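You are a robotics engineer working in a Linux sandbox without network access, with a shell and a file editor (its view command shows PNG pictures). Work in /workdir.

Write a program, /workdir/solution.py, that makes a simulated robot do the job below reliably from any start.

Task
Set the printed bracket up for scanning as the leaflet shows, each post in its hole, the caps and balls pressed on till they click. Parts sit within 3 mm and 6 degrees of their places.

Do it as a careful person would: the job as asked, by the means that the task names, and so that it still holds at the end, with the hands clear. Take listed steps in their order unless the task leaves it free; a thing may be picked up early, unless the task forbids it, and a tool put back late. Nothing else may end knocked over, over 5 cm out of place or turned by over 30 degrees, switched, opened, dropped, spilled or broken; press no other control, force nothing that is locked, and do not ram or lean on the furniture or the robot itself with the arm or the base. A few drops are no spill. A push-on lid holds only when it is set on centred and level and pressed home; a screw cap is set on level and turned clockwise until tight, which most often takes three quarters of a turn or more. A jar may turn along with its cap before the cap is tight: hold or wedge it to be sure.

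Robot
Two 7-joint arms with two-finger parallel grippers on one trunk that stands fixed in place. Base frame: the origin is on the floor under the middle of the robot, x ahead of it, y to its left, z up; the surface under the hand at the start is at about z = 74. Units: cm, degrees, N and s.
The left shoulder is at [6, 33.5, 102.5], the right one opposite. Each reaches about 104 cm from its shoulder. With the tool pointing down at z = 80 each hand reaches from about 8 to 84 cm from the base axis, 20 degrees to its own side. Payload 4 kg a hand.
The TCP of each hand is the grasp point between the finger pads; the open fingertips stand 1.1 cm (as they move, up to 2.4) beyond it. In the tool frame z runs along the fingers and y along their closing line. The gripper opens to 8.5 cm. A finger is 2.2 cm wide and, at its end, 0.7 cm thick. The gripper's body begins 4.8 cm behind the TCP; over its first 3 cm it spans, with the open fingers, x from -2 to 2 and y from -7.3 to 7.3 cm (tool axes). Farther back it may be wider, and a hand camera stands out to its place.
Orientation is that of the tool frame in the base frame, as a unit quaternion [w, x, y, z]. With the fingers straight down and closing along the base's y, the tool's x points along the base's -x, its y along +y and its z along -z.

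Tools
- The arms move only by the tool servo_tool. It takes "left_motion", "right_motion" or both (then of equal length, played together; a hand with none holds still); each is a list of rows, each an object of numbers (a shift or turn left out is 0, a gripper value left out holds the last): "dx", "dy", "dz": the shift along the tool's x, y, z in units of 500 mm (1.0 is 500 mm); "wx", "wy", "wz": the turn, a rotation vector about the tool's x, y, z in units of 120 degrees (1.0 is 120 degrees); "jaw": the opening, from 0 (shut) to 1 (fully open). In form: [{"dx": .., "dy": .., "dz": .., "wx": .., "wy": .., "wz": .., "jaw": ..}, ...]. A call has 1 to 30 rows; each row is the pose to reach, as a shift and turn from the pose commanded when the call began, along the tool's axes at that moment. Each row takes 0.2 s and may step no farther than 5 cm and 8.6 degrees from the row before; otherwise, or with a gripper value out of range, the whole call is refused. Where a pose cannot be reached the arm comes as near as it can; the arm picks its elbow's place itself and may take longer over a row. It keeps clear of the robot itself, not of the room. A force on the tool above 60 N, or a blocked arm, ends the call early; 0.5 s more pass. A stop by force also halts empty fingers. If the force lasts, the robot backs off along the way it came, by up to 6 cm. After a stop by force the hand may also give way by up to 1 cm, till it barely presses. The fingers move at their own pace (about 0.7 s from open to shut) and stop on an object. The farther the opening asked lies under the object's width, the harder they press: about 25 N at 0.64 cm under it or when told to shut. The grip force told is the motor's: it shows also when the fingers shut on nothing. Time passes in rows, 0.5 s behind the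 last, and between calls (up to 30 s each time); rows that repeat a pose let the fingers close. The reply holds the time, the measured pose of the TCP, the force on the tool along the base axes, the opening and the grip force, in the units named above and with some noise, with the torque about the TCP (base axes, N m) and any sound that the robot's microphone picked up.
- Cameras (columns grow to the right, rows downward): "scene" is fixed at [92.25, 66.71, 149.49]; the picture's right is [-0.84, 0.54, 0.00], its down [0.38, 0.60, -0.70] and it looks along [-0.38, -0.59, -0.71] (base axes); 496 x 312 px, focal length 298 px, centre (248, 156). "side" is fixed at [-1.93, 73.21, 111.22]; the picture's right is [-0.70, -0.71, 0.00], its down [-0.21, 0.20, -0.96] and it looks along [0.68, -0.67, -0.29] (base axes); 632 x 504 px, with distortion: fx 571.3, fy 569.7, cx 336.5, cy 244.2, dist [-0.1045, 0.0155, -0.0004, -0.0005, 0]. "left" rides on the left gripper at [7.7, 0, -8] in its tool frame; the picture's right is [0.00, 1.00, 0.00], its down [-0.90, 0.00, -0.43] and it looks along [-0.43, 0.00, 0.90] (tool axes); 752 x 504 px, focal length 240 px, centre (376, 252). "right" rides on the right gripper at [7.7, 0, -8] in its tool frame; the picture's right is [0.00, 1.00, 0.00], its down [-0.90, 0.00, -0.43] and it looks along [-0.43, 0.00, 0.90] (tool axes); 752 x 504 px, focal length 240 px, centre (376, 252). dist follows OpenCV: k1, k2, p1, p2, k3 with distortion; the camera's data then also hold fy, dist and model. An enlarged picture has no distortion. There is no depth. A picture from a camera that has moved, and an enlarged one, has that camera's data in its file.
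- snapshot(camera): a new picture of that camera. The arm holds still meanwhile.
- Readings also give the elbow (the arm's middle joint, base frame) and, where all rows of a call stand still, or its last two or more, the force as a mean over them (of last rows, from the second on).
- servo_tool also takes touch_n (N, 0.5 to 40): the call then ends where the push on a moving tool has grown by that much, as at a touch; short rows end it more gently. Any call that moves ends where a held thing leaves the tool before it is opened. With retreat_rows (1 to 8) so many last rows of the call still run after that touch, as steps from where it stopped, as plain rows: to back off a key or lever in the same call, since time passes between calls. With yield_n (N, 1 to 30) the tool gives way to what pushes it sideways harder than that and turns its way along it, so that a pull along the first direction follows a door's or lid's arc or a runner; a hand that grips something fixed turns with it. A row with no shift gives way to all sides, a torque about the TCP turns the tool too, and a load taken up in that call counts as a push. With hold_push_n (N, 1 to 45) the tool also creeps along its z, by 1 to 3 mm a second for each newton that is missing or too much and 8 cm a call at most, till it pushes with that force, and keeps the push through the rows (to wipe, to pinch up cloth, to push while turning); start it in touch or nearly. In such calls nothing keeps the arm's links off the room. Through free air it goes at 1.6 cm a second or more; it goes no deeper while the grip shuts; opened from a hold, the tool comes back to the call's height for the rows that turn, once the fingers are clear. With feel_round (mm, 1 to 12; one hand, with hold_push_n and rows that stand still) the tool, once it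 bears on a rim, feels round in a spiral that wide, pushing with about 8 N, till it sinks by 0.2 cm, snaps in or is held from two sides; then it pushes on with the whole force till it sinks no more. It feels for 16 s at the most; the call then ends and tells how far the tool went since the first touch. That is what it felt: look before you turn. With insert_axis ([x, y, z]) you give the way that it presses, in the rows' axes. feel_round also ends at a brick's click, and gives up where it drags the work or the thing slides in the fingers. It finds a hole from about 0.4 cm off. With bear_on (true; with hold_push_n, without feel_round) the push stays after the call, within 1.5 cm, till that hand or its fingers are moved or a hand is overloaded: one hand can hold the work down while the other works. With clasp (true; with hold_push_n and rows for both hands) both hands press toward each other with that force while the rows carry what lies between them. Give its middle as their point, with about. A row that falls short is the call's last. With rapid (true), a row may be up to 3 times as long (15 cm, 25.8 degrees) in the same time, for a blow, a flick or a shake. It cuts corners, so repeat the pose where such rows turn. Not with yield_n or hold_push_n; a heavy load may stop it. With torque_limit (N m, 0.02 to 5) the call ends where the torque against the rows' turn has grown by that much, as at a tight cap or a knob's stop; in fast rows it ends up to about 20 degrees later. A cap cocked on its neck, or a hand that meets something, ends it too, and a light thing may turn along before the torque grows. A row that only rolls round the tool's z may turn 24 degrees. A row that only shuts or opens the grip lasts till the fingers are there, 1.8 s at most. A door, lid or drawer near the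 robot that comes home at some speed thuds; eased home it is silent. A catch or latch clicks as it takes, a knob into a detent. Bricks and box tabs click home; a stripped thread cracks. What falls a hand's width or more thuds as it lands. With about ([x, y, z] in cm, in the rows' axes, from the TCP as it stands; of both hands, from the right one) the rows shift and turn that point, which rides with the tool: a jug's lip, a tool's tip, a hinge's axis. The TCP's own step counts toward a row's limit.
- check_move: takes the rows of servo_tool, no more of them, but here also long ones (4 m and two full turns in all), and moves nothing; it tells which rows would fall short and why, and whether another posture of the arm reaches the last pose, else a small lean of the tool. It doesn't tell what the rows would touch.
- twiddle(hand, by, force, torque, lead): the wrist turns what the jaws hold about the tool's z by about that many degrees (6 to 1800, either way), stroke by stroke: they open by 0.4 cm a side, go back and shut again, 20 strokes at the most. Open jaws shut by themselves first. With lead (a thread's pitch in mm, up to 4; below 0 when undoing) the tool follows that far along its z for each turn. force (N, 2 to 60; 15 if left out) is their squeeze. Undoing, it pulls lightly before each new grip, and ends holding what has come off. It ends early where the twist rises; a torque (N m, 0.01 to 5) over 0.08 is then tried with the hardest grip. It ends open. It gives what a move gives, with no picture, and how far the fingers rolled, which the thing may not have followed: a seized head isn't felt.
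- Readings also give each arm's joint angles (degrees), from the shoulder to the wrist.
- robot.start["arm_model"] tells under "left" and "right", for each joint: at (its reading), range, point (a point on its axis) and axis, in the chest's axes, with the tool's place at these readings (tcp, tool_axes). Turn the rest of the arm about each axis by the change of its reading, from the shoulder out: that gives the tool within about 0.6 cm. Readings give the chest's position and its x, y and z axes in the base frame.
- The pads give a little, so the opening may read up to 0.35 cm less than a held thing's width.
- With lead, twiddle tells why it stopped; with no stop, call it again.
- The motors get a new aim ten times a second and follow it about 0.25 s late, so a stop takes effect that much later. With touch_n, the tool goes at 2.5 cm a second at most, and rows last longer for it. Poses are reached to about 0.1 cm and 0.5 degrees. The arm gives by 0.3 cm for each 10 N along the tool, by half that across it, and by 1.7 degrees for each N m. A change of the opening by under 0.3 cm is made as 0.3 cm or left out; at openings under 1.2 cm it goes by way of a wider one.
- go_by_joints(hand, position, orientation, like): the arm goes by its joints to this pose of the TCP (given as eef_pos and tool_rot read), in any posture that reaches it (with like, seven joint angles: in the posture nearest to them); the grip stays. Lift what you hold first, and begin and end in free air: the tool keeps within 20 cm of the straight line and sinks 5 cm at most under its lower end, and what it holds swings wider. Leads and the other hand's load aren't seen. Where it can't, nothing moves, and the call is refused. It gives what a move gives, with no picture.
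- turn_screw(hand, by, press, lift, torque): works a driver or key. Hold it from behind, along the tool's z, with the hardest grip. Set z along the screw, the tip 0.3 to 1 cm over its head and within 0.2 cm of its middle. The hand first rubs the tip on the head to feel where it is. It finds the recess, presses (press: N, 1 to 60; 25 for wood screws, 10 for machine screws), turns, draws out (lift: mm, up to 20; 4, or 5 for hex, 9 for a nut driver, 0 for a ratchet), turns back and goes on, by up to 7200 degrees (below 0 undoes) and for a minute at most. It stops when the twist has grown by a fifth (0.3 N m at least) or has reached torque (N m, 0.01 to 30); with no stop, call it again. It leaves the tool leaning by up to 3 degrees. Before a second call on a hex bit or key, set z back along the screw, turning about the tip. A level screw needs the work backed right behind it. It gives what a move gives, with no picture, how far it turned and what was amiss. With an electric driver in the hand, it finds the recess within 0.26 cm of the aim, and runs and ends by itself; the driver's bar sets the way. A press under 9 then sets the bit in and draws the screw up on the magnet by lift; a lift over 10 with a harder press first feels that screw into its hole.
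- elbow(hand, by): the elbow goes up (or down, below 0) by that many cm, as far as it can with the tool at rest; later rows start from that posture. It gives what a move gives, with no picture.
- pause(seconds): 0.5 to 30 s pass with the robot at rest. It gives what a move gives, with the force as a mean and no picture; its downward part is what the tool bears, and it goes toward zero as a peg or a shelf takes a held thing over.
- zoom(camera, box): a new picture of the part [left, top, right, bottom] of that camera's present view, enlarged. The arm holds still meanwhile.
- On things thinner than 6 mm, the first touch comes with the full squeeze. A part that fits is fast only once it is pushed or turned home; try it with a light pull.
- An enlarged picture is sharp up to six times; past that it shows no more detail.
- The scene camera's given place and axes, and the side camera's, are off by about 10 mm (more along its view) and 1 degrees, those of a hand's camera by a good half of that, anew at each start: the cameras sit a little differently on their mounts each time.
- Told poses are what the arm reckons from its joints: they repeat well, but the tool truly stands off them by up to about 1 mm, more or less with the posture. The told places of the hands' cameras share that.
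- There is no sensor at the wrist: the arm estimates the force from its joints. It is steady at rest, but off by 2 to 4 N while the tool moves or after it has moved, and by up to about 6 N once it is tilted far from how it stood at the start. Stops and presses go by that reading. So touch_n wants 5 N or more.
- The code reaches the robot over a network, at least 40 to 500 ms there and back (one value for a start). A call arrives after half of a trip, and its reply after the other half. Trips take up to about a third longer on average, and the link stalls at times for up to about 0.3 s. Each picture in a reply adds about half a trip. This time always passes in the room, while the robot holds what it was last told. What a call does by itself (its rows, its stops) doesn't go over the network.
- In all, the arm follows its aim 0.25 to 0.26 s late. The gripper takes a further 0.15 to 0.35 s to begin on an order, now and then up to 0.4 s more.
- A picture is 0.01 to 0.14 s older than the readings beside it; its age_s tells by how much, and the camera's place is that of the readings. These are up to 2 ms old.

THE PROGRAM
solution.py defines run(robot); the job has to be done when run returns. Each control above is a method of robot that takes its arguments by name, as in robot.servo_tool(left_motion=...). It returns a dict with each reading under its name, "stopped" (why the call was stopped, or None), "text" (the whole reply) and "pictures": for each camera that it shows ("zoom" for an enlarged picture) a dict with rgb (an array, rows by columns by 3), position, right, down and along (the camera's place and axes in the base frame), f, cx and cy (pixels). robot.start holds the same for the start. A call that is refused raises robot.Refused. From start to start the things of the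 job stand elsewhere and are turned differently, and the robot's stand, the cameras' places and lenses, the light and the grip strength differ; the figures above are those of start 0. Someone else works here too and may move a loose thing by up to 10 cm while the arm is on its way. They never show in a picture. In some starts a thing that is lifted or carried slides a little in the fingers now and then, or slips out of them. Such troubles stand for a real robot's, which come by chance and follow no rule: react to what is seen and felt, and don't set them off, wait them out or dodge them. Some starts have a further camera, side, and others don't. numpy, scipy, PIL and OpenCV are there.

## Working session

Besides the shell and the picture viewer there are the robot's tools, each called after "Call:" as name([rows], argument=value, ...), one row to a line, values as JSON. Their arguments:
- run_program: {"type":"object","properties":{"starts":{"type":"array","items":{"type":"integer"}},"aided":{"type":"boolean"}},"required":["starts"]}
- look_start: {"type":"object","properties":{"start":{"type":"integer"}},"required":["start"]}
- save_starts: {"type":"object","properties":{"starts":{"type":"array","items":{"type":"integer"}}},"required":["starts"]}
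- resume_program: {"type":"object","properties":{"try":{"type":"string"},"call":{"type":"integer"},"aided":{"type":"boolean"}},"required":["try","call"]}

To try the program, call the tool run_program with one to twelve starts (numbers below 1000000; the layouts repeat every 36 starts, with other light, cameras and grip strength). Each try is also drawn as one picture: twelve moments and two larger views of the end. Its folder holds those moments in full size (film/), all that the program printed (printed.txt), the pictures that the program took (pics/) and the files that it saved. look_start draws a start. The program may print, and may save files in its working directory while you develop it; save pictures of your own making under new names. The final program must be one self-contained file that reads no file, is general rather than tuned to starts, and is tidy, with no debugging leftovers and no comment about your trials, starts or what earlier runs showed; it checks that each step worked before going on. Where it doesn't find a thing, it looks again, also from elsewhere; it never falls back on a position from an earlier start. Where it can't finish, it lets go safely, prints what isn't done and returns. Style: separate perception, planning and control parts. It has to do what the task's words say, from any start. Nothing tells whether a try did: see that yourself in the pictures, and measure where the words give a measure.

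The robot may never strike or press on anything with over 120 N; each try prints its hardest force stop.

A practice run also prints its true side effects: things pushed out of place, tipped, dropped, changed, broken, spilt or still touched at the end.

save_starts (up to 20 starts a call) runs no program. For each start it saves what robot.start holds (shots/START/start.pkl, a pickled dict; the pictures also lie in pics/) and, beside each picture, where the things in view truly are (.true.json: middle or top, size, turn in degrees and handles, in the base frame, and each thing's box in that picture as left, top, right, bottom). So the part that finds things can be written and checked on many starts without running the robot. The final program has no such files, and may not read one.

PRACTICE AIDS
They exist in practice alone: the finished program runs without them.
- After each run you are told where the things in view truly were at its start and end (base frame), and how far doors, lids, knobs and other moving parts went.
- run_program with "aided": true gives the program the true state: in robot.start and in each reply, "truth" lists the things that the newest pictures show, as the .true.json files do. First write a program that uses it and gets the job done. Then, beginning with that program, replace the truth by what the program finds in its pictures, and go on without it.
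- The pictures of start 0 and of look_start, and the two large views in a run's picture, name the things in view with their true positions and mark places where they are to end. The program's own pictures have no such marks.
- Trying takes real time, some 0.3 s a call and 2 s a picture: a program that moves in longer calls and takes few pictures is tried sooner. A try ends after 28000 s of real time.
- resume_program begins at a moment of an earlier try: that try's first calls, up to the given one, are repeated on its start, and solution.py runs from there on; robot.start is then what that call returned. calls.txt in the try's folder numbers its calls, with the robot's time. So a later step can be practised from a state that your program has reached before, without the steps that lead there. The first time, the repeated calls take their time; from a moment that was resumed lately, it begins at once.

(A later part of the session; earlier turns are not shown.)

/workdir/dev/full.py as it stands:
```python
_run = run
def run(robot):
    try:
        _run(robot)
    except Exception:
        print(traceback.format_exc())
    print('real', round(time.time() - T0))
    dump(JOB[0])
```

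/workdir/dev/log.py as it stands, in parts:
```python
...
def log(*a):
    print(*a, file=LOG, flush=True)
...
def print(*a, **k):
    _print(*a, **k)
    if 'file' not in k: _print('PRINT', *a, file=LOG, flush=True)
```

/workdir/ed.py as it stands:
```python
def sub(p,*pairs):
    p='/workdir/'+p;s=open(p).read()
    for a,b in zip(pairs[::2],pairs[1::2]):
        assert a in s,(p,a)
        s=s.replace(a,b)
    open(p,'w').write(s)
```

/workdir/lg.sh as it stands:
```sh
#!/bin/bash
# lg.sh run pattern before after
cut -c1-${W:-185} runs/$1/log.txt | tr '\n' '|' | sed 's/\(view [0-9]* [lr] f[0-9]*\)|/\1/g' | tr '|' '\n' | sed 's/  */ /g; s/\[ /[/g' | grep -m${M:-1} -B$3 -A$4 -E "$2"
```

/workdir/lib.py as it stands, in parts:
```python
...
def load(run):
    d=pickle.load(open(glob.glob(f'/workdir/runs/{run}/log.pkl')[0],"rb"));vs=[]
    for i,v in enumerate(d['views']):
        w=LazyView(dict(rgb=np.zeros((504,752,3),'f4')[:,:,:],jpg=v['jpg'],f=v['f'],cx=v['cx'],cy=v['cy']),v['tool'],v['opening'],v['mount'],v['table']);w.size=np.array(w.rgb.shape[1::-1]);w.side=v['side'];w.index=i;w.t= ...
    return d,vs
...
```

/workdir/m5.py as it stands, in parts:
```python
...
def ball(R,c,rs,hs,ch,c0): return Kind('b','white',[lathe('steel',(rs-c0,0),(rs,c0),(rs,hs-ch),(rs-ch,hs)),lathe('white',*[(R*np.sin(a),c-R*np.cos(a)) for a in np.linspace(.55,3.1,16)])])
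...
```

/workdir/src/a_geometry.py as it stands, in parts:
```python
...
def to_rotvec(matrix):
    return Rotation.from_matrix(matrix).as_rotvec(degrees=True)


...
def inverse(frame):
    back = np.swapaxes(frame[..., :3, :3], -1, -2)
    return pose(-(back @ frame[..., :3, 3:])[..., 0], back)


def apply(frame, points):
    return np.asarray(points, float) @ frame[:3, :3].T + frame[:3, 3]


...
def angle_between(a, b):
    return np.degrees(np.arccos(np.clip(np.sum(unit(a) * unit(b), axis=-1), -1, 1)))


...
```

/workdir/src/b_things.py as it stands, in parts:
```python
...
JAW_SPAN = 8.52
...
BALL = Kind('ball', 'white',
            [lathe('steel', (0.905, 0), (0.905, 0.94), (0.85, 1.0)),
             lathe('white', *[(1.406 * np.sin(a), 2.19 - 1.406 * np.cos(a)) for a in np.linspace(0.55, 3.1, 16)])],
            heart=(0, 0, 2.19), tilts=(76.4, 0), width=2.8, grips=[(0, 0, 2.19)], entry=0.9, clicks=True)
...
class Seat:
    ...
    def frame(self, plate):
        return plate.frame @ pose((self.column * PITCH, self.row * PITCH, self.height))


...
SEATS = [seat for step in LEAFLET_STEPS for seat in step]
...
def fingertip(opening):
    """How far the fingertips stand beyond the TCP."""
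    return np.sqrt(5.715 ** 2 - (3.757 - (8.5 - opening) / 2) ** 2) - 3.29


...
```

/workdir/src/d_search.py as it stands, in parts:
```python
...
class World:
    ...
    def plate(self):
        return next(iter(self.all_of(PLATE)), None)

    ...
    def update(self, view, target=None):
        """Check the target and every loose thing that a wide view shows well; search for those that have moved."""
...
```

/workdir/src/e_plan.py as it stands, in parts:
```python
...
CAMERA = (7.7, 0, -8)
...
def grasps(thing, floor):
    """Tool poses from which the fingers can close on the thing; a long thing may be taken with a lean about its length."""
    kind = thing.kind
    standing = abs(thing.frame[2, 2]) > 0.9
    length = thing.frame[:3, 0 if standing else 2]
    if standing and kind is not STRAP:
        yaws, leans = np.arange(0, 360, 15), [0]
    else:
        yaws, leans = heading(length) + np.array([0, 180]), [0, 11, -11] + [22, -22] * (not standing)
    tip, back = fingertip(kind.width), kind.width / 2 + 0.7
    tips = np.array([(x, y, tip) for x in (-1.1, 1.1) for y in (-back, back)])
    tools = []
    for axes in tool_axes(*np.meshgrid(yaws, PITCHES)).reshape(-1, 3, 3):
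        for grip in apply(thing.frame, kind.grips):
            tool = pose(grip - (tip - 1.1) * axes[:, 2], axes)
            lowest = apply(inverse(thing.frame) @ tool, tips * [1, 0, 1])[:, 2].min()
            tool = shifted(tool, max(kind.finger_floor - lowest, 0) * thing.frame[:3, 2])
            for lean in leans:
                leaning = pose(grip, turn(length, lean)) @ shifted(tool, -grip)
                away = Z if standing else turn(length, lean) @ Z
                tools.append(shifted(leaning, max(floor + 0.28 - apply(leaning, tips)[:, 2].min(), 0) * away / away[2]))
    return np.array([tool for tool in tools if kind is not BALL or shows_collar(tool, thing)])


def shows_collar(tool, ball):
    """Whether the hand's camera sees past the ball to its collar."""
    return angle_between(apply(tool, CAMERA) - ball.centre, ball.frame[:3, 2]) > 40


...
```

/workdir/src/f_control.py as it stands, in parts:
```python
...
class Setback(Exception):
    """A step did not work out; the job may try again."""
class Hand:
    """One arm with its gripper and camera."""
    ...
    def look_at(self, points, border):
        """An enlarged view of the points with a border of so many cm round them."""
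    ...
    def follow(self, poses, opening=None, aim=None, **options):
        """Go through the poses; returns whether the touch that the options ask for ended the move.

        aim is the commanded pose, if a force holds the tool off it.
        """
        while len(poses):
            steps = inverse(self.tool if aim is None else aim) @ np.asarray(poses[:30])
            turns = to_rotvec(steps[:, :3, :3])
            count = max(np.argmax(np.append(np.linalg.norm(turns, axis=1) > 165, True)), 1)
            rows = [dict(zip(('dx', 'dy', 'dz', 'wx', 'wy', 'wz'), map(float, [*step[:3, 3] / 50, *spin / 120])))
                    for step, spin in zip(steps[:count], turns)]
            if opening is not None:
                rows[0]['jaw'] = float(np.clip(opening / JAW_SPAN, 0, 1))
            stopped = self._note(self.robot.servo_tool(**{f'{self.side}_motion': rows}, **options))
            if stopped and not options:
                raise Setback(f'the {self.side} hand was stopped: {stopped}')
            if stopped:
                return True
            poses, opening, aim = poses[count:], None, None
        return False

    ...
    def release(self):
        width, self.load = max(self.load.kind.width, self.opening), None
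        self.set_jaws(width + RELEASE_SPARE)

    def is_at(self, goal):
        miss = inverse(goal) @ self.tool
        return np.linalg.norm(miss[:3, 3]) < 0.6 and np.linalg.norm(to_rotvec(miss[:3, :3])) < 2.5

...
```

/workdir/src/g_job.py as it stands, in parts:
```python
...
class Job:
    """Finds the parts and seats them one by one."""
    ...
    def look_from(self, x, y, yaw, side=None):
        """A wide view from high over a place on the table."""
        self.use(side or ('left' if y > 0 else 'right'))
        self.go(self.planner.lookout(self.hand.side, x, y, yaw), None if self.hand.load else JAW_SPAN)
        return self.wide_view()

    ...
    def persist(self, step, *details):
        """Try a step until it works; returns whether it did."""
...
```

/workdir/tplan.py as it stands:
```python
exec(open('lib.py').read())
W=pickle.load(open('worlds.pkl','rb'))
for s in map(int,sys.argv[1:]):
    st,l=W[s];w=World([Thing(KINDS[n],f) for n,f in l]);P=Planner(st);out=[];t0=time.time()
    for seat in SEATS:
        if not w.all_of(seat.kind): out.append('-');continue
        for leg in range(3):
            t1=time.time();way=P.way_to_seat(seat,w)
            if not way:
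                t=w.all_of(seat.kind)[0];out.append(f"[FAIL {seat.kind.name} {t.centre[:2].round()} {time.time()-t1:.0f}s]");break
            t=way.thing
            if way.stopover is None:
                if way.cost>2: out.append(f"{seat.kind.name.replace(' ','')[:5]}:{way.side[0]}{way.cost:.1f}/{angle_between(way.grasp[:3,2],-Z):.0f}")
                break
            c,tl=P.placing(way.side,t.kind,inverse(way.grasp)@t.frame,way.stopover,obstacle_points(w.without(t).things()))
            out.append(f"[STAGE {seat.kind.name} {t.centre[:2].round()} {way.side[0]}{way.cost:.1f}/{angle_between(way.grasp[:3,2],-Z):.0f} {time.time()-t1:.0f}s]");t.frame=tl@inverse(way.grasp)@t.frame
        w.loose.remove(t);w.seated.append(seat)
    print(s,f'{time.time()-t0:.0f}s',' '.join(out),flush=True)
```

```bash
cd /workdir && M=3 ./lg.sh 014_start65 "PRINT Setback" 5 9 | cut -c1-190; for s in 53 37 38; do echo == $s; ./lg.sh 014_start$s "PRINT Setback" 4 7 | cut -c1-170; done; grep -c FLIPPED runs/014*/log.txt; grep -h "Not sure" runs/014*/log.txt
```

```text
 view 133 r f775 refind ball [33.92 -35.09 75.41] [0.01 0.01 -0.01] rot[-0. 0. 0.11] merit0.45/0.18
 t696 r n4 at[34.06 -34.95 76.77] e[0. -0.01 0.02] r0.0 w2.76 g33.8 F[-0.8, 0.4, 0.4]
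 t698 r n4 at[34.12 -34.96 79.82] e[0.06 -0.01 0.05] r0.1 w2.76 g33.9 F[-0.9, -0.8, -4.2]
 LOST [37.99, 11.63, 83.91] 0.0 stopped in row 18 (right hand): the held thing left the tool; the commanded pose is now the measured one 
 t704 r n4 at[37.97 11.64 83.93] e[-0.02 0.01 0.02] r0.1 w3.67 g0.2 F[-3.5, 0.0, -0.7]
PRINT Setback: the ball is not in the fingers.
SEAT 15 ball #1 real 1032
 t706 r n6 at[38.03 11.63 90.92] e[0.06 -0.01 -0.01] r0.0 w3.67 g0.1 F[-2.3, 1.1, -2.1]
 view 134 r f240 found ball[31.3 14.9 75.4]/76 missing []
 way right cost4.2 tilt30 at[31.91 15.06 76.87] open4.6 
 t715 r n31 at[31.93 15.1 83.94] e[0.02 0.04 0.07] r0.2 w4.6 g0.0 F[0.1, -1.4, -3.6]
 view 135 r f240 refind ball [31.31 14.88 75.4 ] [0.05 -0.06 -0. ] rot[-0. 0. -1.86] merit0.81/0.81
 view 136 r f1337 refind ball [31.36 14.83 75.4 ] [0. 0.01 -0. ] rot[-0. -0. -0.4] merit0.83/0.83
 t717 r n2 at[31.93 14.98 82.34] e[-0.04 -0. -0.03] r0.4 w4.6 g0.0 F[-2.3, -0.7, -1.0]
 t720 r n4 {'touch_n': 8.0} at[31.95 14.99 76.85] e[-0.02 0.01 -0.02] r0.3 w4.6 g0.1 F[0.3, 0.6, 1.3]
 view 137 r f808 refind ball [31.36 14.84 75.4 ] [0.02 -0.03 -0. ] rot[0. 0. -0.05] merit0.75/0.75
 t723 r n4 at[31.96 15.01 76.89] e[0.01 0.02 0.04] r0.0 w2.68 g34.4 F[0.3, 0.6, 1.4]
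 t724 r n4 at[32.01 14.96 79.88] e[0.05 -0.05 -0.01] r0.0 w2.68 g33.5 F[-1.5, -0.7, -3.6]
PRINT Setback: row 1 steps farther than a row can; nothing moved.
SEAT 15 ball #2 real 1054
 view 138 r f240 t731 r n11 at[31.89 15. 79.94] e[-0.08 0.05 0.05] r0.5 w2.68 g34.1 F[-1.1, -1.1, -0.1]
 t733 r n3 at[32. 14.93 78.39] e[0.03 -0.02 0. ] r0.4 w2.68 g33.4 F[-0.9, -2.5, 1.6]
 t736 r n13 {'touch_n': 8.0} at[31.93 15.01 76.92] e[0.06 0.25 1.13] r0.4 w2.68 g33.7 F[0.1, -3.1, 2.8] stopped in row 11 : TOUCH
 t738 r n4 at[31.93 15.01 76.92] e[0. 0. 0.] r0.0 w3.72 g0.1 F[0.0, -2.9, 2.4]
 t739 r n6 at[31.98 14.95 83.93] e[0.05 -0.06 0.01] r0.0 w3.72 g0.0 F[-1.8, -0.1, -2.3]
 way right cost4.0 tilt30 at[31.98 14.97 76.87] open4.6 
 t742 r n4 at[31.98 14.99 83.78] e[-0. 0.02 -0.09] r0.3 w4.63 g0.1 F[-2.2, -0.2, -1.2]
 view 139 r f240 refind ball [31.38 14.81 75.4 ] [0.04 0.03 -0. ] rot[-0. 0. -1.48] merit0.81/0.81
--
 t747 r n4 {'touch_n': 8.0} at[31.97 15.02 76.81] e[-0.05 0.01 -0.05] r0.3 w4.63 g0.0 F[-0.5, 0.5, -1.9]
 view 141 r f806 refind ball [31.41 14.86 75.39] [-0. -0. -0.] rot[0. 0. -0.2] merit0.73/0.73
 t750 r n4 at[31.97 15.02 76.81] e[0. 0. 0.] r0.0 w2.68 g33.6 F[-0.4, 0.4, -1.9]
 LOST [31.98, 15.06, 79.81] 0.0 stopped in row 4 (right hand): the held thing left the tool; the commanded pose is now the measured one 
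 t753 r n4 at[31.97 15.05 79.79] e[-0.01 -0.01 -0.02] r0.0 w3.67 g0.1 F[0.4, -0.9, -4.0]
PRINT Setback: the ball is not in the fingers.
SEAT 15 ball #3 real 1080
 t755 r n6 at[31.96 15.01 86.82] e[-0.01 -0.04 0.03] r0.0 w3.67 g0.1 F[-1.6, -1.2, -4.3]
 view 142 r f240 found ball[41.1 16.1 75.4]/76 missing []
 way right cost5.4 tilt30 at[40.55 15.94 76.87] open4.6 
 t766 r n37 at[40.54 15.92 83.79] e[-0.01 -0.02 -0.08] r0.2 w4.6 g0.0 F[-1.8, -1.3, -0.5]
 view 143 r f240 refind ball [41.14 16.15 75.4 ] [-0.05 0.07 -0. ] rot[0. -0. -5.62] merit0.70/0.70
 view 144 r f1326 refind ball [41.09 16.22 75.4 ] [-0. 0. -0.] rot[-0. 0. -6.89] merit0.82/0.82
 way right cost4.1 tilt30 at[40.47 16.14 76.87] open4.6 
 t770 r n6 at[40.46 16.1 83.88] e[-0.01 -0.04 0.01] r0.1 w4.6 g0.0 F[0.0, -0.1, -3.9]
== 53
 t391 l n4 at[43.57 -0.16 76.71] e[0. 0. 0.02] r0.2 w2.01 g31.8 F[1.0, 1.3, 1.1]
 t393 l n4 at[43.58 -0.2 79.7 ] e[0.01 -0.04 -0.01] r0.1 w2.01 g32.1 F[0.4, 1.3, -0.6]
 LOST [59.18, 2.68, 86.2] 0.0 stopped in row 13 (left hand): the held thing left the tool; the commanded pose is now the measured one 
 t399 l n4 at[59.2 2.69 86.25] e[0.02 0.01 0.05] r0.2 w2.88 g0.2 F[-0.4, 0.6, -0.6]
PRINT Setback: the strap is not in the fingers.
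SEAT 6 strap #1 real 581
 t401 l n6 at[59.17 2.71 93.26] e[-0.03 0.02 0.01] r0.0 w2.88 g0.1 F[-0.5, 1.6, -0.5]
 view 60 l f240 found strap[51. 1.7 74.5]/0 missing []
 way left cost0.5 tilt0 at[50.55 -2.49 76.68] open3.8 
 t412 l n39 at[50.63 -2.47 83.72] e[0.08 0.02 0.04] r0.3 w3.81 g0.1 F[1.2, 0.8, 0.1]
 view 61 l f240 refind strap [51.02 1.68 74.5 ] [-0.1 0.08 0. ] rot[0. 0. 0.45] merit0.94/0.94
 view 62 l f570 refind strap [50.92 1.76 74.5 ] [0. 0.01 -0. ] rot[0. 0. -0.09] merit0.92/0.92
== 37
 t571 r n4 at[83.96 -33.68 77.22] e[-0.01 0. 0. ] r0.0 w2.75 g41.0 F[-1.6, 1.5, 1.7]
 t572 r n4 at[83.9 -33.66 80.19] e[-0.06 0.02 -0.03] r0.3 w2.75 g40.4 F[-1.2, 2.2, -0.3]
 LOST [46.6, -6.15, 84.65] 0.0 stopped in row 30 (right hand): the held thing left the tool; the commanded pose is now the measured one 
 t581 r n4 at[46.6 -6.18 84.65] e[0. -0.03 0. ] r0.2 w3.67 g0.0 F[-1.6, 0.0, 0.4]
PRINT Setback: the ball is not in the fingers.
SEAT 15 ball #1 real 905
 t583 r n6 at[46.59 -6.1 91.66] e[-0.01 0.08 0.01] r0.0 w3.67 g0.0 F[-0.6, 0.8, -0.6]
 view 122 r f240 found ball[38.5 -11. 75.4]/76 missing []
 way left cost3.4 tilt38 at[39.23 -10.77 76.81] open4.6 
 t588 r n19 at[37.88 -51.95 102.02] e[-0.12 0.05 0.02] r0.1 w3.67 g0.1 F[-0.4, 1.9, 0.4]
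 t594 l n27 at[39.22 -10.76 83.76] e[-0.01 0.01 -0.05] r0.4 w4.64 g0.0 F[1.0, 1.6, 1.0]
 view 123 l f240 refind ball [38.51 -11.03 75.4 ] [0.02 -0.02 -0. ] rot[0. 0. 12.46] merit0.76/0.80
== 38
 t164 l n4 at[63.57 40.5 78.1 ] e[0.01 0. 0.02] r0.6 w2.16 g26.8 F[-2.0, 1.0, -0.5]
 t166 l n4 at[63.54 40.51 81.12] e[-0.03 0.01 0.02] r0.2 w2.16 g26.9 F[0.3, 0.0, -2.0]
 LOST [39.33, 5.42, 85.14] 0.0 stopped in row 17 (left hand): the held thing left the tool; the commanded pose is now the measured one 
 t173 l n4 at[39.33 5.42 85.14] e[0. 0. 0.] r0.3 w3.1 g0.0 F[-1.1, 0.3, -0.2]
PRINT Setback: the rest post is not in the fingers.
SEAT 1 rest post #1 real 255
 t175 l n6 at[39.33 5.42 92.17] e[0. 0. 0.03] r0.0 w3.1 g0.1 F[-1.4, -0.6, -0.1]
 view 22 l f240 view 23 l f1442 plate [-0.08 -0.01 0.1 ] rot[0.09 0.2 0.08] sup0.95
 on seat rest post None sup0.09/0.08
 found rest post[42.7 10.9 77.1]/90 missing []
 way left cost0.3 tilt0 at[73.28 35.28 77.94] open4.0 
 t182 l n19 at[73.38 35.2 85.08] e[0.1 -0.08 0.14] r0.2 w4.0 g0.1 F[-1.9, 0.4, 0.1]
runs/014_start37/log.txt:0
runs/014_start38/log.txt:1
runs/014_start41/log.txt:0
runs/014_start53/log.txt:0
runs/014_start56/log.txt:0
runs/014_start65/log.txt:0
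```

```bash
cd /workdir && cat > e4.py <<'E'
from ed import sub
sub('src/e_plan.py','''    return np.array([tool for tool in tools if kind is not BALL or shows_collar(tool, thing)])


def shows_collar(tool, ball):
    """Whether the hand's camera sees past the ball to its collar."""
    return angle_between(apply(tool, CAMERA) - ball.centre, ball.frame[:3, 2]) > 40
''','''    return np.array([tool for tool in tools if kind is not BALL or holds_well(tool, thing)])


def holds_well(tool, ball):
    """Whether the pads reach past a ball's middle, and the hand's camera sees past the ball to its collar."""
    return (apply(inverse(tool), ball.centre)[2] < fingertip(BALL.width) - 0.33
            and angle_between(apply(tool, CAMERA) - ball.centre, ball.frame[:3, 2]) > 40)
''')
sub('src/f_control.py','''            if stopped:
                return True
''','''            if stopped or not self.is_at(poses[count - 1]):
                return bool(stopped)
''')
E
python e4.py; cat > dev/drop.py <<'E'
RNG = np.random.default_rng()
DROP = {'armed': False}
DROP_SEATS = range(16)
_follow = Hand.follow
def follow(self, poses, opening=None, aim=None, **o):
    if DROP['armed'] and self.load and len(poses) > 8 and not o:
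        DROP['armed'] = False
        poses = np.asarray(poses)
        far = np.linalg.norm(poses[:, :2, 3] - poses[-1, :2, 3], axis=1)
        d = RNG.uniform(0, 14)
        k = int(np.clip(np.argmax(far <= d) - 2, 1, len(poses) - 3))
        first = max(k - 8, 0)
        if first: _follow(self, poses[:first])
        steps = inverse(self.tool) @ poses[first:k + 5]
        rows = [dict(zip(('dx', 'dy', 'dz', 'wx', 'wy', 'wz'), map(float, [*s[:3, 3] / 50, *to_rotvec(s[:3, :3]) / 120]))) for s in steps]
        rows[k - first]['jaw'] = (self.load.kind.width + 0.6) / JAW_SPAN
        log('  DROP', self.load.kind.name, round(d, 1), poses[k + 2][:3, 3])
        self.readings.update(self.robot.servo_tool(**{f'{self.side}_motion': rows}))
        self.release()
        raise Setback('dropped on purpose')
    return _follow(self, poses, opening, aim, **o)
Hand.follow = follow
DONE = set()
_line_up = Job.line_up
def line_up(self, seat):
    if SEATS.index(seat) in DROP_SEATS and seat not in DONE:
        DONE.add(seat); DROP['armed'] = True
    try:
        return _line_up(self, seat)
    finally:
        DROP['armed'] = False
Job.line_up = line_up
def assemble(self):
    for i, seat in enumerate(SEATS):
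        if seat.kind is BALL and SEATS[i - 3] not in self.world.seated: continue
        if not self.persist(self.place, seat):
            print('FAILED', i, seat.kind.name)
            self.persist(self.withdraw)
            x, y, _ = self.world.plate.centre
            for yaw in (0, 90, 180):
                self.look_from(x, y, yaw); self.hand.look_at(self.world.plate.skin, 2)
            if i < 7: return
    self.persist(self.inspect)
Job.assemble = assemble
ATTEMPTS = 4
E
./mk.sh dev/log.py dev/drop.py dev/full.py; (python tplan.py $(seq 0 17) > v/p1.txt &  python tplan.py $(seq 18 35) > v/p2.txt; wait); cat v/p1.txt v/p2.txt | cut -c1-220
```

```text
0 6s restp:l2.7/30 ball:r3.9/38 [STAGE ball [ 49. -26.] r1.8/0 3s] ball:l4.0/38 -
1 2s ball:r3.8/30 ball:l4.4/20 -
2 3s ball:r3.8/38 ball:l5.4/38 -
3 9s ball:r3.9/30 [STAGE ball [80. -5.] r1.1/20 7s] ball:r3.4/38 -
4 3s short:l3.0/20 ball:l5.5/38 ball:r5.5/39 -
5 2s ball:r3.5/38 ball:r4.2/30 -
6 6s ball:r4.7/20 [STAGE ball [ 75. -20.] r0.5/10 4s] ball:r4.1/30 -
7 2s clamp:l2.7/30 strap:r2.3/15 ball:r3.9/38 ball:r4.8/30 -
8 11s [STAGE rest post [68. 21.] l0.6/0 8s] restp:l5.3/30 brack:l5.2/38 ball:r5.0/45 ball:r4.8/20 -
9 3s ball:r3.6/45 ball:r3.9/38 -
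10 2s ball:r4.4/20 ball:r4.8/38 -
11 5s ball:r4.2/38 [STAGE ball [ 72. -21.] r1.0/10 4s] ball:r4.5/30 -
12 2s ball:r3.4/38 ball:r4.9/38 -
13 2s restp:l2.6/30 strap:r2.5/10 ball:r3.8/30 ball:r4.0/38 -
14 1s cap:l2.3/30 ball:r3.4/38 ball:r3.8/38 -
15 5s ball:l3.8/38 [STAGE ball [78. -1.] l1.2/20 3s] ball:l3.9/38 -
16 2s ball:r4.0/38 ball:r4.1/45 -
17 11s [STAGE rest post [64. 28.] l2.3/0 9s] restp:l5.3/38 ball:r3.4/38 ball:r4.0/38 -
18 5s longs:r2.3/30 ball:r3.4/38 [STAGE ball [ 83. -25.] r1.1/20 3s] ball:r3.9/38 -
19 2s ball:r3.8/45 ball:r4.0/38 -
20 15s [STAGE rest post [56. 24.] l6.7/32 11s] restp:l5.0/45 ball:l3.4/38 ball:r3.9/38 -
21 9s [STAGE ball [76. 10.] l4.3/21 4s] ball:r4.0/38 [STAGE ball [ 77. -27.] r0.6/10 3s] ball:r4.1/30 -
22 2s ball:r3.6/30 ball:r5.3/39 -
23 6s ball:r3.9/30 [STAGE ball [ 75. -24.] r0.7/10 4s] ball:l3.4/38 -
24 7s restp:l2.0/30 cap:r2.5/20 targe:r2.3/30 ball:r3.4/38 [STAGE ball [ 70. -33.] r0.6/10 5s] ball:r4.0/38 -
25 1s ball:r3.8/30 ball:r3.8/38 -
26 5s longs:r2.7/30 ball:r4.3/20 [STAGE ball [ 77. -28.] r0.4/10 3s] ball:r3.4/38 -
27 5s ball:r4.3/30 [STAGE ball [77. -5.] l1.2/20 3s] ball:l4.1/30 -
28 1s ball:r4.0/38 ball:r5.4/10 -
29 29s [STAGE clamp post [55. 28.] l5.3/38 10s] [STAGE ball [ 72. -10.] r0.5/10 9s] ball:r4.0/38 [STAGE ball [ 34. -35.] r1.7/10 7s] ball:r4.0/38 -
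30 5s ball:l3.4/38 [STAGE ball [82.  1.] l2.0/20 3s] ball:l3.9/38 -
31 5s ball:l3.4/38 [STAGE ball [ 78. -20.] r0.5/10 3s] ball:r4.0/38 -
32 11s ball:l3.9/30 [STAGE ball [ 36. -29.] r1.2/10 9s] ball:r4.1/30 -
33 2s ball:r4.1/30 ball:r4.5/20 -
34 2s strap:r2.0/15 ball:r4.3/30 ball:l4.7/30 -
35 9s [STAGE ball [ 72. -16.] r0.2/0 4s] ball:r4.0/38 [STAGE ball [ 58. -46.] r1.4/10 3s] ball:r3.4/38 -
```

Call:
run_program(starts=[9,10,11,12,13,14])

```text
start 9: the program ran to its end; ended at 406 s after 149 calls; force stops 0; side effects: none; picture: runs/015_start9/film.png
truly, at the start (base frame, cm): hole plate middle [68.9, -7.9, 75.0], turned 93.0 degrees; rest post middle [77.4, 8.2, 76.1], turned -21.0 degrees; rest post middle [45.6, 5.7, 76.1], turned 28.0 degrees; rest post middle [69.2, 17.5, 76.1], turned -20.0 degrees; clamp post middle [47.8, 26.4, 76.9], turned 92.0 degrees; clamp post middle [50.7, 4.5, 76.9], turned 152.0 degrees; printed bracket middle [73.6, 40.3, 75.7], turned -16.0 degrees; clamp strap middle [73.8, -48.5, 74.5], turned -120.0 degrees; long stem middle [49.0, -23.4, 79.2], turned -100.0 degrees; long stem middle [47.3, -32.4, 79.2], turned -100.0 degrees; short stem middle [50.2, -16.3, 76.5], turned -161.0 degrees; target drum middle [63.3, -48.0, 75.9], turned -88.0 degrees; clamp cap middle [75.3, 29.1, 74.8], turned -117.0 degrees; clamp cap middle [56.2, 34.6, 74.8], turned -176.0 degrees; reference ball middle [73.2, -29.7, 75.3], turned 43.0 degrees; reference ball middle [46.8, -9.3, 75.3], turned -65.0 degrees
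truly, at the end (base frame, cm): hole plate middle [68.9, -7.9, 75.0], turned 93.0 degrees; rest post middle [67.2, 13.1, 75.1], turned -67.0 degrees; rest post middle [70.8, -3.6, 76.9], turned 83.0 degrees; rest post middle [71.2, -12.0, 76.9], turned 13.0 degrees; clamp post middle [47.8, 26.4, 76.9], turned 92.0 degrees; clamp post middle [50.7, 4.5, 76.9], turned 152.0 degrees; printed bracket middle [73.6, 40.3, 75.7], turned -16.0 degrees; clamp strap middle [73.8, -48.5, 74.5], turned -120.0 degrees; long stem middle [49.0, -23.4, 79.2], turned -100.0 degrees; long stem middle [47.3, -32.4, 79.2], turned -100.0 degrees; short stem middle [50.2, -16.3, 76.5], turned -161.0 degrees; target drum middle [63.3, -48.0, 75.9], turned -88.0 degrees; clamp cap middle [75.3, 29.1, 74.8], turned -117.0 degrees; clamp cap middle [56.2, 34.6, 74.8], turned -176.0 degrees; reference ball middle [73.2, -29.7, 75.3], turned 43.0 degrees; reference ball middle [46.8, -9.3, 75.3], turned -65.0 degrees
Setback: dropped on purpose.
Setback: dropped on purpose.
Setback: there is no way to take a rest post.
Setback: there is no way to take a rest post.
Setback: there is no way to take a rest post.
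Setback: the rest post is not in the fingers.
FAILED 2 rest post
Not done: step 1, a rest post is not on its seat.
Not done: step 2, a clamp post is not on its seat.
Not done: step 2, a clamp post is not on its seat.
Not done: step 3, a bracket is not on its seat.
Not done: step 4, a strap is not on its seat.
Not done: step 5, a cap is not on its seat.
Not done: step 5, a cap is not on its seat.
Not done: step 6, a target drum is not on its seat.
Not done: step 7, a short stem is not on its seat.
Not done: step 7, a long stem is not on its seat.
Not done: step 7, a long stem is not on its seat.
Not done: step 8, a ball is not on its seat.
Not done: step 8, a ball is not on its seat.
Not done: step 8, a ball is not on its seat.
2 of 16 parts are on their seats.
real 679

start 10: the program ran to its end; ended at 320 s after 127 calls; force stops 0; side effects: none; picture: runs/015_start10/film.png
truly, at the start (base frame, cm): hole plate middle [62.1, 6.5, 75.0], turned 88.0 degrees; rest post middle [46.6, -2.2, 76.1], turned 118.0 degrees; rest post middle [57.1, 41.9, 76.1], turned 131.0 degrees; rest post middle [62.0, 28.2, 76.1], turned 171.0 degrees; clamp post middle [83.5, 33.4, 76.9], turned -135.0 degrees; clamp post middle [73.5, 50.1, 76.9], turned -72.0 degrees; printed bracket middle [72.4, 28.9, 75.7], turned -138.0 degrees; clamp strap middle [63.0, -16.8, 74.5], turned -101.0 degrees; long stem middle [53.7, -11.5, 79.2], turned -87.0 degrees; long stem middle [54.2, -20.7, 79.2], turned -87.0 degrees; short stem middle [54.3, -33.1, 76.5], turned -136.0 degrees; target drum middle [44.9, 3.0, 75.9], turned -157.0 degrees; clamp cap middle [68.0, 39.8, 74.8], turned -84.0 degrees; clamp cap middle [63.1, 43.8, 74.8], turned -113.0 degrees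; reference ball middle [66.5, -26.3, 75.3], turned 128.0 degrees; reference ball middle [46.8, -29.0, 75.3], turned -128.0 degrees
truly, at the end (base frame, cm): hole plate middle [62.1, 6.5, 75.0], turned 88.0 degrees; rest post middle [48.5, 1.4, 75.1], turned -160.0 degrees; rest post middle [64.1, 2.2, 76.9], turned 100.0 degrees; rest post middle [64.3, 10.6, 76.9], turned -156.0 degrees; clamp post middle [83.5, 33.4, 76.9], turned -135.0 degrees; clamp post middle [73.5, 50.1, 76.9], turned -72.0 degrees; printed bracket middle [72.4, 28.9, 75.7], turned -138.0 degrees; clamp strap middle [63.0, -16.8, 74.5], turned -101.0 degrees; long stem middle [53.7, -11.5, 79.2], turned -87.0 degrees; long stem middle [54.2, -20.7, 79.2], turned -87.0 degrees; short stem middle [54.3, -33.1, 76.5], turned -136.0 degrees; target drum middle [44.9, 3.0, 75.9], turned -157.0 degrees; clamp cap middle [68.0, 39.8, 74.8], turned -84.0 degrees; clamp cap middle [63.1, 43.8, 74.8], turned -113.0 degrees; reference ball middle [66.5, -26.3, 75.3], turned 128.0 degrees; reference ball middle [46.8, -29.0, 75.3], turned -128.0 degrees
Setback: dropped on purpose.
Setback: dropped on purpose.
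Setback: there is no way to take a rest post.
Setback: there is no way to take a rest post.
Setback: there is no way to take a rest post.
Setback: there is no way to take a rest post.
FAILED 2 rest post
Not done: step 1, a rest post is not on its seat.
Not done: step 2, a clamp post is not on its seat.
Not done: step 2, a clamp post is not on its seat.
Not done: step 3, a bracket is not on its seat.
Not done: step 4, a strap is not on its seat.
Not done: step 5, a cap is not on its seat.
Not done: step 5, a cap is not on its seat.
Not done: step 6, a target drum is not on its seat.
Not done: step 7, a short stem is not on its seat.
Not done: step 7, a long stem is not on its seat.
Not done: step 7, a long stem is not on its seat.
Not done: step 8, a ball is not on its seat.
Not done: step 8, a ball is not on its seat.
Not done: step 8, a ball is not on its seat.
2 of 16 parts are on their seats.
real 573

start 11: the program ran to its end; ended at 892 s after 408 calls; force stops 0; side effects: none; picture: runs/015_start11/film.png
truly, at the start (base frame, cm): hole plate middle [54.9, -0.4, 75.0], turned -172.0 degrees; rest post middle [69.6, 37.9, 76.1], turned -151.0 degrees; rest post middle [71.2, 4.7, 76.1], turned -25.0 degrees; rest post middle [55.3, 49.9, 76.1], turned 33.0 degrees; clamp post middle [54.3, 14.4, 76.9], turned -144.0 degrees; clamp post middle [63.9, 19.2, 76.9], turned -164.0 degrees; printed bracket middle [70.7, 27.6, 75.7], turned -88.0 degrees; clamp strap middle [42.9, -32.2, 74.5], turned 102.0 degrees; long stem middle [53.1, -22.9, 79.2], turned -72.0 degrees; long stem middle [55.9, -31.6, 79.2], turned -72.0 degrees; short stem middle [73.8, -14.6, 76.5], turned -58.0 degrees; target drum middle [51.0, -15.3, 75.9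], turned -175.0 degrees; clamp cap middle [39.9, 36.0, 74.8], turned -122.0 degrees; clamp cap middle [80.0, 22.6, 74.8], turned -128.0 degrees; reference ball middle [71.9, -21.3, 75.3], turned 177.0 degrees; reference ball middle [74.3, -6.2, 75.3], turned 100.0 degrees
truly, at the end (base frame, cm): hole plate middle [54.9, -0.4, 75.0], turned -172.0 degrees; rest post middle [55.7, -6.7, 76.9], turned -47.0 degrees; rest post middle [50.5, 1.1, 76.9], turned -115.0 degrees; rest post middle [58.8, 2.2, 76.9], turned -5.0 degrees; clamp post middle [51.0, -3.1, 77.7], turned 116.0 degrees; clamp post middle [59.4, -2.0, 77.7], turned -151.0 degrees; printed bracket middle [55.2, -2.5, 79.5], turned -173.0 degrees; clamp strap middle [54.1, -13.7, 75.0], turned -2.0 degrees; long stem middle [53.1, -22.9, 79.2], turned -72.0 degrees; long stem middle [55.9, -31.6, 79.2], turned -72.0 degrees; short stem middle [73.8, -14.6, 76.5], turned -58.0 degrees; target drum middle [53.3, -17.9, 75.5], turned -159.0 degrees; clamp cap middle [39.9, 36.0, 74.8], turned -122.0 degrees; clamp cap middle [80.0, 22.6, 74.8], turned -128.0 degrees; reference ball middle [71.9, -21.3, 75.3], turned 177.0 degrees; reference ball middle [74.3, -6.2, 75.3], turned 100.0 degrees
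Setback: dropped on purpose.
Setback: the rest post is not in the fingers.
Setback: dropped on purpose.
Setback: dropped on purpose.
Setback: dropped on purpose.
Setback: the clamp post is not in the fingers.
Setback: dropped on purpose.
Setback: the clamp post is not in the fingers.
Setback: dropped on purpose.
Setback: the bracket is not between the fingers.
Setback: dropped on purpose.
Setback: the strap is not between the fingers.
Setback: the strap is not in the fingers.
Setback: the strap is not in the fingers.
FAILED 6 strap
Not done: step 4, a strap is not on its seat.
Not done: step 5, a cap is not on its seat.
Not done: step 5, a cap is not on its seat.
Not done: step 6, a target drum is not on its seat.
Not done: step 7, a short stem is not on its seat.
Not done: step 7, a long stem is not on its seat.
Not done: step 7, a long stem is not on its seat.
Not done: step 8, a ball is not on its seat.
Not done: step 8, a ball is not on its seat.
Not done: step 8, a ball is not on its seat.
6 of 16 parts are on their seats.
real 1580

start 12: the program ran to its end; ended at 1692 s after 721 calls; force stops 0; side effects: none; picture: runs/015_start12/film.png
truly, at the start (base frame, cm): hole plate middle [68.5, -2.7, 75.0], turned 173.0 degrees; rest post middle [74.5, 15.8, 76.1], turned 142.0 degrees; rest post middle [64.6, 31.5, 76.1], turned 148.0 degrees; rest post middle [64.6, 38.2, 76.1], turned -59.0 degrees; clamp post middle [44.6, 3.5, 76.9], turned -121.0 degrees; clamp post middle [47.7, -13.9, 76.9], turned -137.0 degrees; printed bracket middle [83.2, 29.2, 75.7], turned -116.0 degrees; clamp strap middle [55.6, -35.3, 74.5], turned -102.0 degrees; long stem middle [47.1, -25.1, 79.2], turned -86.0 degrees; long stem middle [47.7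, -34.2, 79.2], turned -86.0 degrees; short stem middle [73.8, -28.8, 76.5], turned -52.0 degrees; target drum middle [59.4, -45.3, 75.9], turned 158.0 degrees; clamp cap middle [47.7, 27.7, 74.8], turned 98.0 degrees; clamp cap middle [69.3, 15.2, 74.8], turned -83.0 degrees; reference ball middle [63.5, -33.9, 75.3], turned -31.0 degrees; reference ball middle [45.4, -4.2, 75.3], turned 141.0 degrees
truly, at the end (base frame, cm): hole plate middle [68.5, -2.7, 75.0], turned 173.0 degrees; rest post middle [64.6, -0.1, 76.9], turned 120.0 degrees; rest post middle [72.9, -1.1, 76.9], turned -170.0 degrees; rest post middle [67.7, -9.0, 76.9], turned 56.0 degrees; clamp post middle [64.1, -4.3, 77.7], turned -153.0 degrees; clamp post middle [72.4, -5.3, 77.7], turned 161.0 degrees; printed bracket middle [68.3, -4.7, 79.5], turned 173.0 degrees; clamp strap middle [68.3, -4.8, 79.1], turned -7.0 degrees; long stem middle [65.0, -6.4, 77.8], turned 89.0 degrees; long stem middle [60.4, 0.5, 79.4], turned -34.0 degrees; short stem middle [73.4, 3.0, 77.3], turned -94.0 degrees; target drum middle [59.3, -7.9, 76.7], turned -100.0 degrees; clamp cap middle [72.4, -5.3, 80.4], turned 136.0 degrees; clamp cap middle [63.0, -6.0, 76.8], turned -102.0 degrees; reference ball middle [73.4, 3.0, 80.8], turned -8.0 degrees; reference ball middle [42.3, 12.8, 75.3], turned 49.0 degrees
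Setback: dropped on purpose.
Setback: dropped on purpose.
Setback: dropped on purpose.
Setback: dropped on purpose.
Setback: dropped on purpose.
Setback: dropped on purpose.
Setback: dropped on purpose.
Setback: the strap does not stand on its seat.
Setback: dropped on purpose.
Setback: there is no way to take a cap.
Setback: there is no way to take a cap.
Setback: there is no way to take a cap.
Setback: there is no way to take a cap.
FAILED 8 cap
Setback: dropped on purpose.
Setback: dropped on purpose.
Setback: dropped on purpose.
Setback: dropped on purpose.
Setback: there is no way to take a long stem.
Setback: there is no way to take a long stem.
Setback: there is no way to take a long stem.
FAILED 12 long stem
Setback: dropped on purpose.
Setback: dropped on purpose.
Not done: step 5, a cap is not on its seat.
Not done: step 7, a long stem is not on its seat.
Not done: step 8, a ball is not on its seat.
13 of 16 parts are on their seats.
real 3087

start 13: the program ran to its end; ended at 1690 s after 747 calls; force stops 0; side effects: none; picture: runs/015_start13/film.png
truly, at the start (base frame, cm): hole plate middle [52.3, -10.6, 75.0], turned 180.0 degrees; rest post middle [38.7, 6.4, 76.1], turned 141.0 degrees; rest post middle [50.3, 26.9, 76.1], turned -52.0 degrees; rest post middle [90.1, 33.2, 76.1], turned 53.0 degrees; clamp post middle [50.4, 19.5, 76.9], turned -178.0 degrees; clamp post middle [63.5, 1.6, 76.9], turned -179.0 degrees; printed bracket middle [76.5, 13.9, 75.7], turned -125.0 degrees; clamp strap middle [80.5, -1.8, 74.5], turned -142.0 degrees; long stem middle [55.3, -24.7, 79.2], turned -87.0 degrees; long stem middle [55.8, -33.9, 79.2], turned -87.0 degrees; short stem middle [66.8, -41.4, 76.5], turned -31.0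 degrees; target drum middle [74.7, -14.1, 75.9], turned -3.0 degrees; clamp cap middle [52.6, 31.9, 74.8], turned 170.0 degrees; clamp cap middle [70.0, 32.4, 74.8], turned 13.0 degrees; reference ball middle [74.2, -31.5, 75.3], turned -85.0 degrees; reference ball middle [67.9, -29.0, 75.3], turned 108.0 degrees
truly, at the end (base frame, cm): hole plate middle [52.3, -10.6, 75.0], turned 180.0 degrees; rest post middle [52.2, -16.9, 76.9], turned 116.0 degrees; rest post middle [56.5, -8.6, 76.9], turned -80.0 degrees; rest post middle [48.1, -8.5, 76.9], turned -48.0 degrees; clamp post middle [56.5, -12.8, 77.7], turned 171.0 degrees; clamp post middle [48.1, -12.6, 77.7], turned -121.0 degrees; printed bracket middle [52.3, -12.6, 79.5], turned 179.0 degrees; clamp strap middle [52.3, -12.7, 79.1], turned -1.0 degrees; long stem middle [43.9, -8.4, 79.4], turned -58.0 degrees; long stem middle [48.8, -15.6, 78.3], turned -83.0 degrees; short stem middle [56.6, -4.3, 77.3], turned 20.0 degrees; target drum middle [55.1, -20.9, 77.0], turned -27.0 degrees; clamp cap middle [56.5, -12.8, 80.4], turned 131.0 degrees; clamp cap middle [59.6, -9.6, 76.8], turned 173.0 degrees; reference ball middle [45.4, -9.9, 77.9], turned -54.0 degrees; reference ball middle [43.9, -8.4, 85.0], turned 150.0 degrees
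Setback: dropped on purpose.
Setback: dropped on purpose.
Setback: dropped on purpose.
Setback: dropped on purpose.
Setback: dropped on purpose.
Setback: the clamp post does not stand on its seat.
Setback: dropped on purpose.
Setback: dropped on purpose.
Setback: dropped on purpose.
Setback: the cap did not go into its seat.
Setback: the cap did not go into its seat.
Setback: the cap does not stay where it was seen.
Setback: the cap did not go into its seat.
FAILED 8 cap
Setback: dropped on purpose.
Setback: there is no way to take a target drum.
Setback: there is no way to take a target drum.
Setback: there is no way to take a target drum.
FAILED 9 target drum
Setback: dropped on purpose.
Setback: dropped on purpose.
Setback: dropped on purpose.
Setback: there is no way to take a long stem.
Setback: there is no way to take a long stem.
Setback: there is no way to take a long stem.
FAILED 12 long stem
Setback: dropped on purpose.
Setback: dropped on purpose.
Setback: there is no way to take a ball.
Setback: the ball does not stand on its seat.
Not done: step 5, a cap is not on its seat.
Not done: step 6, a target drum is not on its seat.
Not done: step 7, a long stem is not on its seat.
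Not done: step 8, a ball is not on its seat.
12 of 16 parts are on their seats.
real 3174

start 14: the program ran to its end; ended at 1547 s after 742 calls; force stops 0; side effects: none; picture: runs/015_start14/film.png
truly, at the start (base frame, cm): hole plate middle [66.5, -10.0, 75.0], turned -90.0 degrees; rest post middle [80.1, 31.4, 76.1], turned 131.0 degrees; rest post middle [52.4, -17.8, 76.1], turned -65.0 degrees; rest post middle [64.7, 35.6, 76.1], turned 156.0 degrees; clamp post middle [42.1, 15.2, 76.9], turned -24.0 degrees; clamp post middle [40.8, 9.4, 76.9], turned 62.0 degrees; printed bracket middle [73.5, 14.6, 75.7], turned -97.0 degrees; clamp strap middle [59.5, -40.5, 74.5], turned 13.0 degrees; long stem middle [48.2, -31.0, 79.2], turned -85.0 degrees; long stem middle [48.9, -40.2, 79.2], turned -85.0 degrees; short stem middle [71.1, -27.9, 76.5], turned 109.0 degrees; target drum middle [68.8, -38.1, 75.9], turned -177.0 degrees; clamp cap middle [48.3, 0.0, 74.8], turned 75.0 degrees; clamp cap middle [86.8, 9.8, 74.8], turned -164.0 degrees; reference ball middle [76.2, -34.3, 75.3], turned -77.0 degrees; reference ball middle [74.4, -43.1, 75.3], turned 46.0 degrees
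truly, at the end (base frame, cm): hole plate middle [66.5, -10.0, 75.0], turned -90.0 degrees; rest post middle [72.8, -9.9, 76.9], turned 112.0 degrees; rest post middle [64.4, -5.7, 76.9], turned -87.0 degrees; rest post middle [64.4, -14.1, 76.9], turned -175.0 degrees; clamp post middle [68.6, -5.8, 77.7], turned -58.0 degrees; clamp post middle [68.6, -14.2, 77.7], turned 77.0 degrees; printed bracket middle [68.5, -9.9, 79.5], turned -90.0 degrees; clamp strap middle [68.6, -10.0, 79.1], turned -90.0 degrees; long stem middle [64.4, -18.3, 79.4], turned -85.0 degrees; long stem middle [59.5, 6.7, 76.0], turned -176.0 degrees; short stem middle [60.2, -5.8, 77.3], turned 124.0 degrees; target drum middle [67.3, -38.5, 75.9], turned 131.0 degrees; clamp cap middle [68.6, -5.8, 80.4], turned 51.0 degrees; clamp cap middle [71.2, -10.2, 79.4], turned 173.0 degrees; reference ball middle [61.2, -10.5, 77.3], turned -104.0 degrees; reference ball middle [60.2, -5.8, 80.8], turned 121.0 degrees
Setback: dropped on purpose.
Setback: dropped on purpose.
Setback: dropped on purpose.
Setback: dropped on purpose.
Setback: dropped on purpose.
Setback: dropped on purpose.
Setback: the bracket does not show in the fingers.
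Setback: the bracket is not in the fingers.
Setback: dropped on purpose.
Setback: the strap is not between the fingers.
Setback: the strap is not between the fingers.
Setback: dropped on purpose.
Setback: dropped on purpose.
Setback: there is no way to take a cap.
Setback: there is no way to take a cap.
Setback: there is no way to take a cap.
FAILED 8 cap
Setback: dropped on purpose.
Setback: the target drum is not between the fingers.
Setback: the target drum is not between the fingers.
Setback: the target drum is not between the fingers.
FAILED 9 target drum
Setback: dropped on purpose.
Setback: dropped on purpose.
Setback: dropped on purpose.
Setback: there is no way to take a long stem.
Setback: there is no way to take a long stem.
Setback: there is no way to take a long stem.
FAILED 12 long stem
Setback: dropped on purpose.
Setback: dropped on purpose.
Not done: step 5, a cap is not on its seat.
Not done: step 6, a target drum is not on its seat.
Not done: step 7, a long stem is not on its seat.
Not done: step 8, a ball is not on its seat.
12 of 16 parts are on their seats.
real 2879
```

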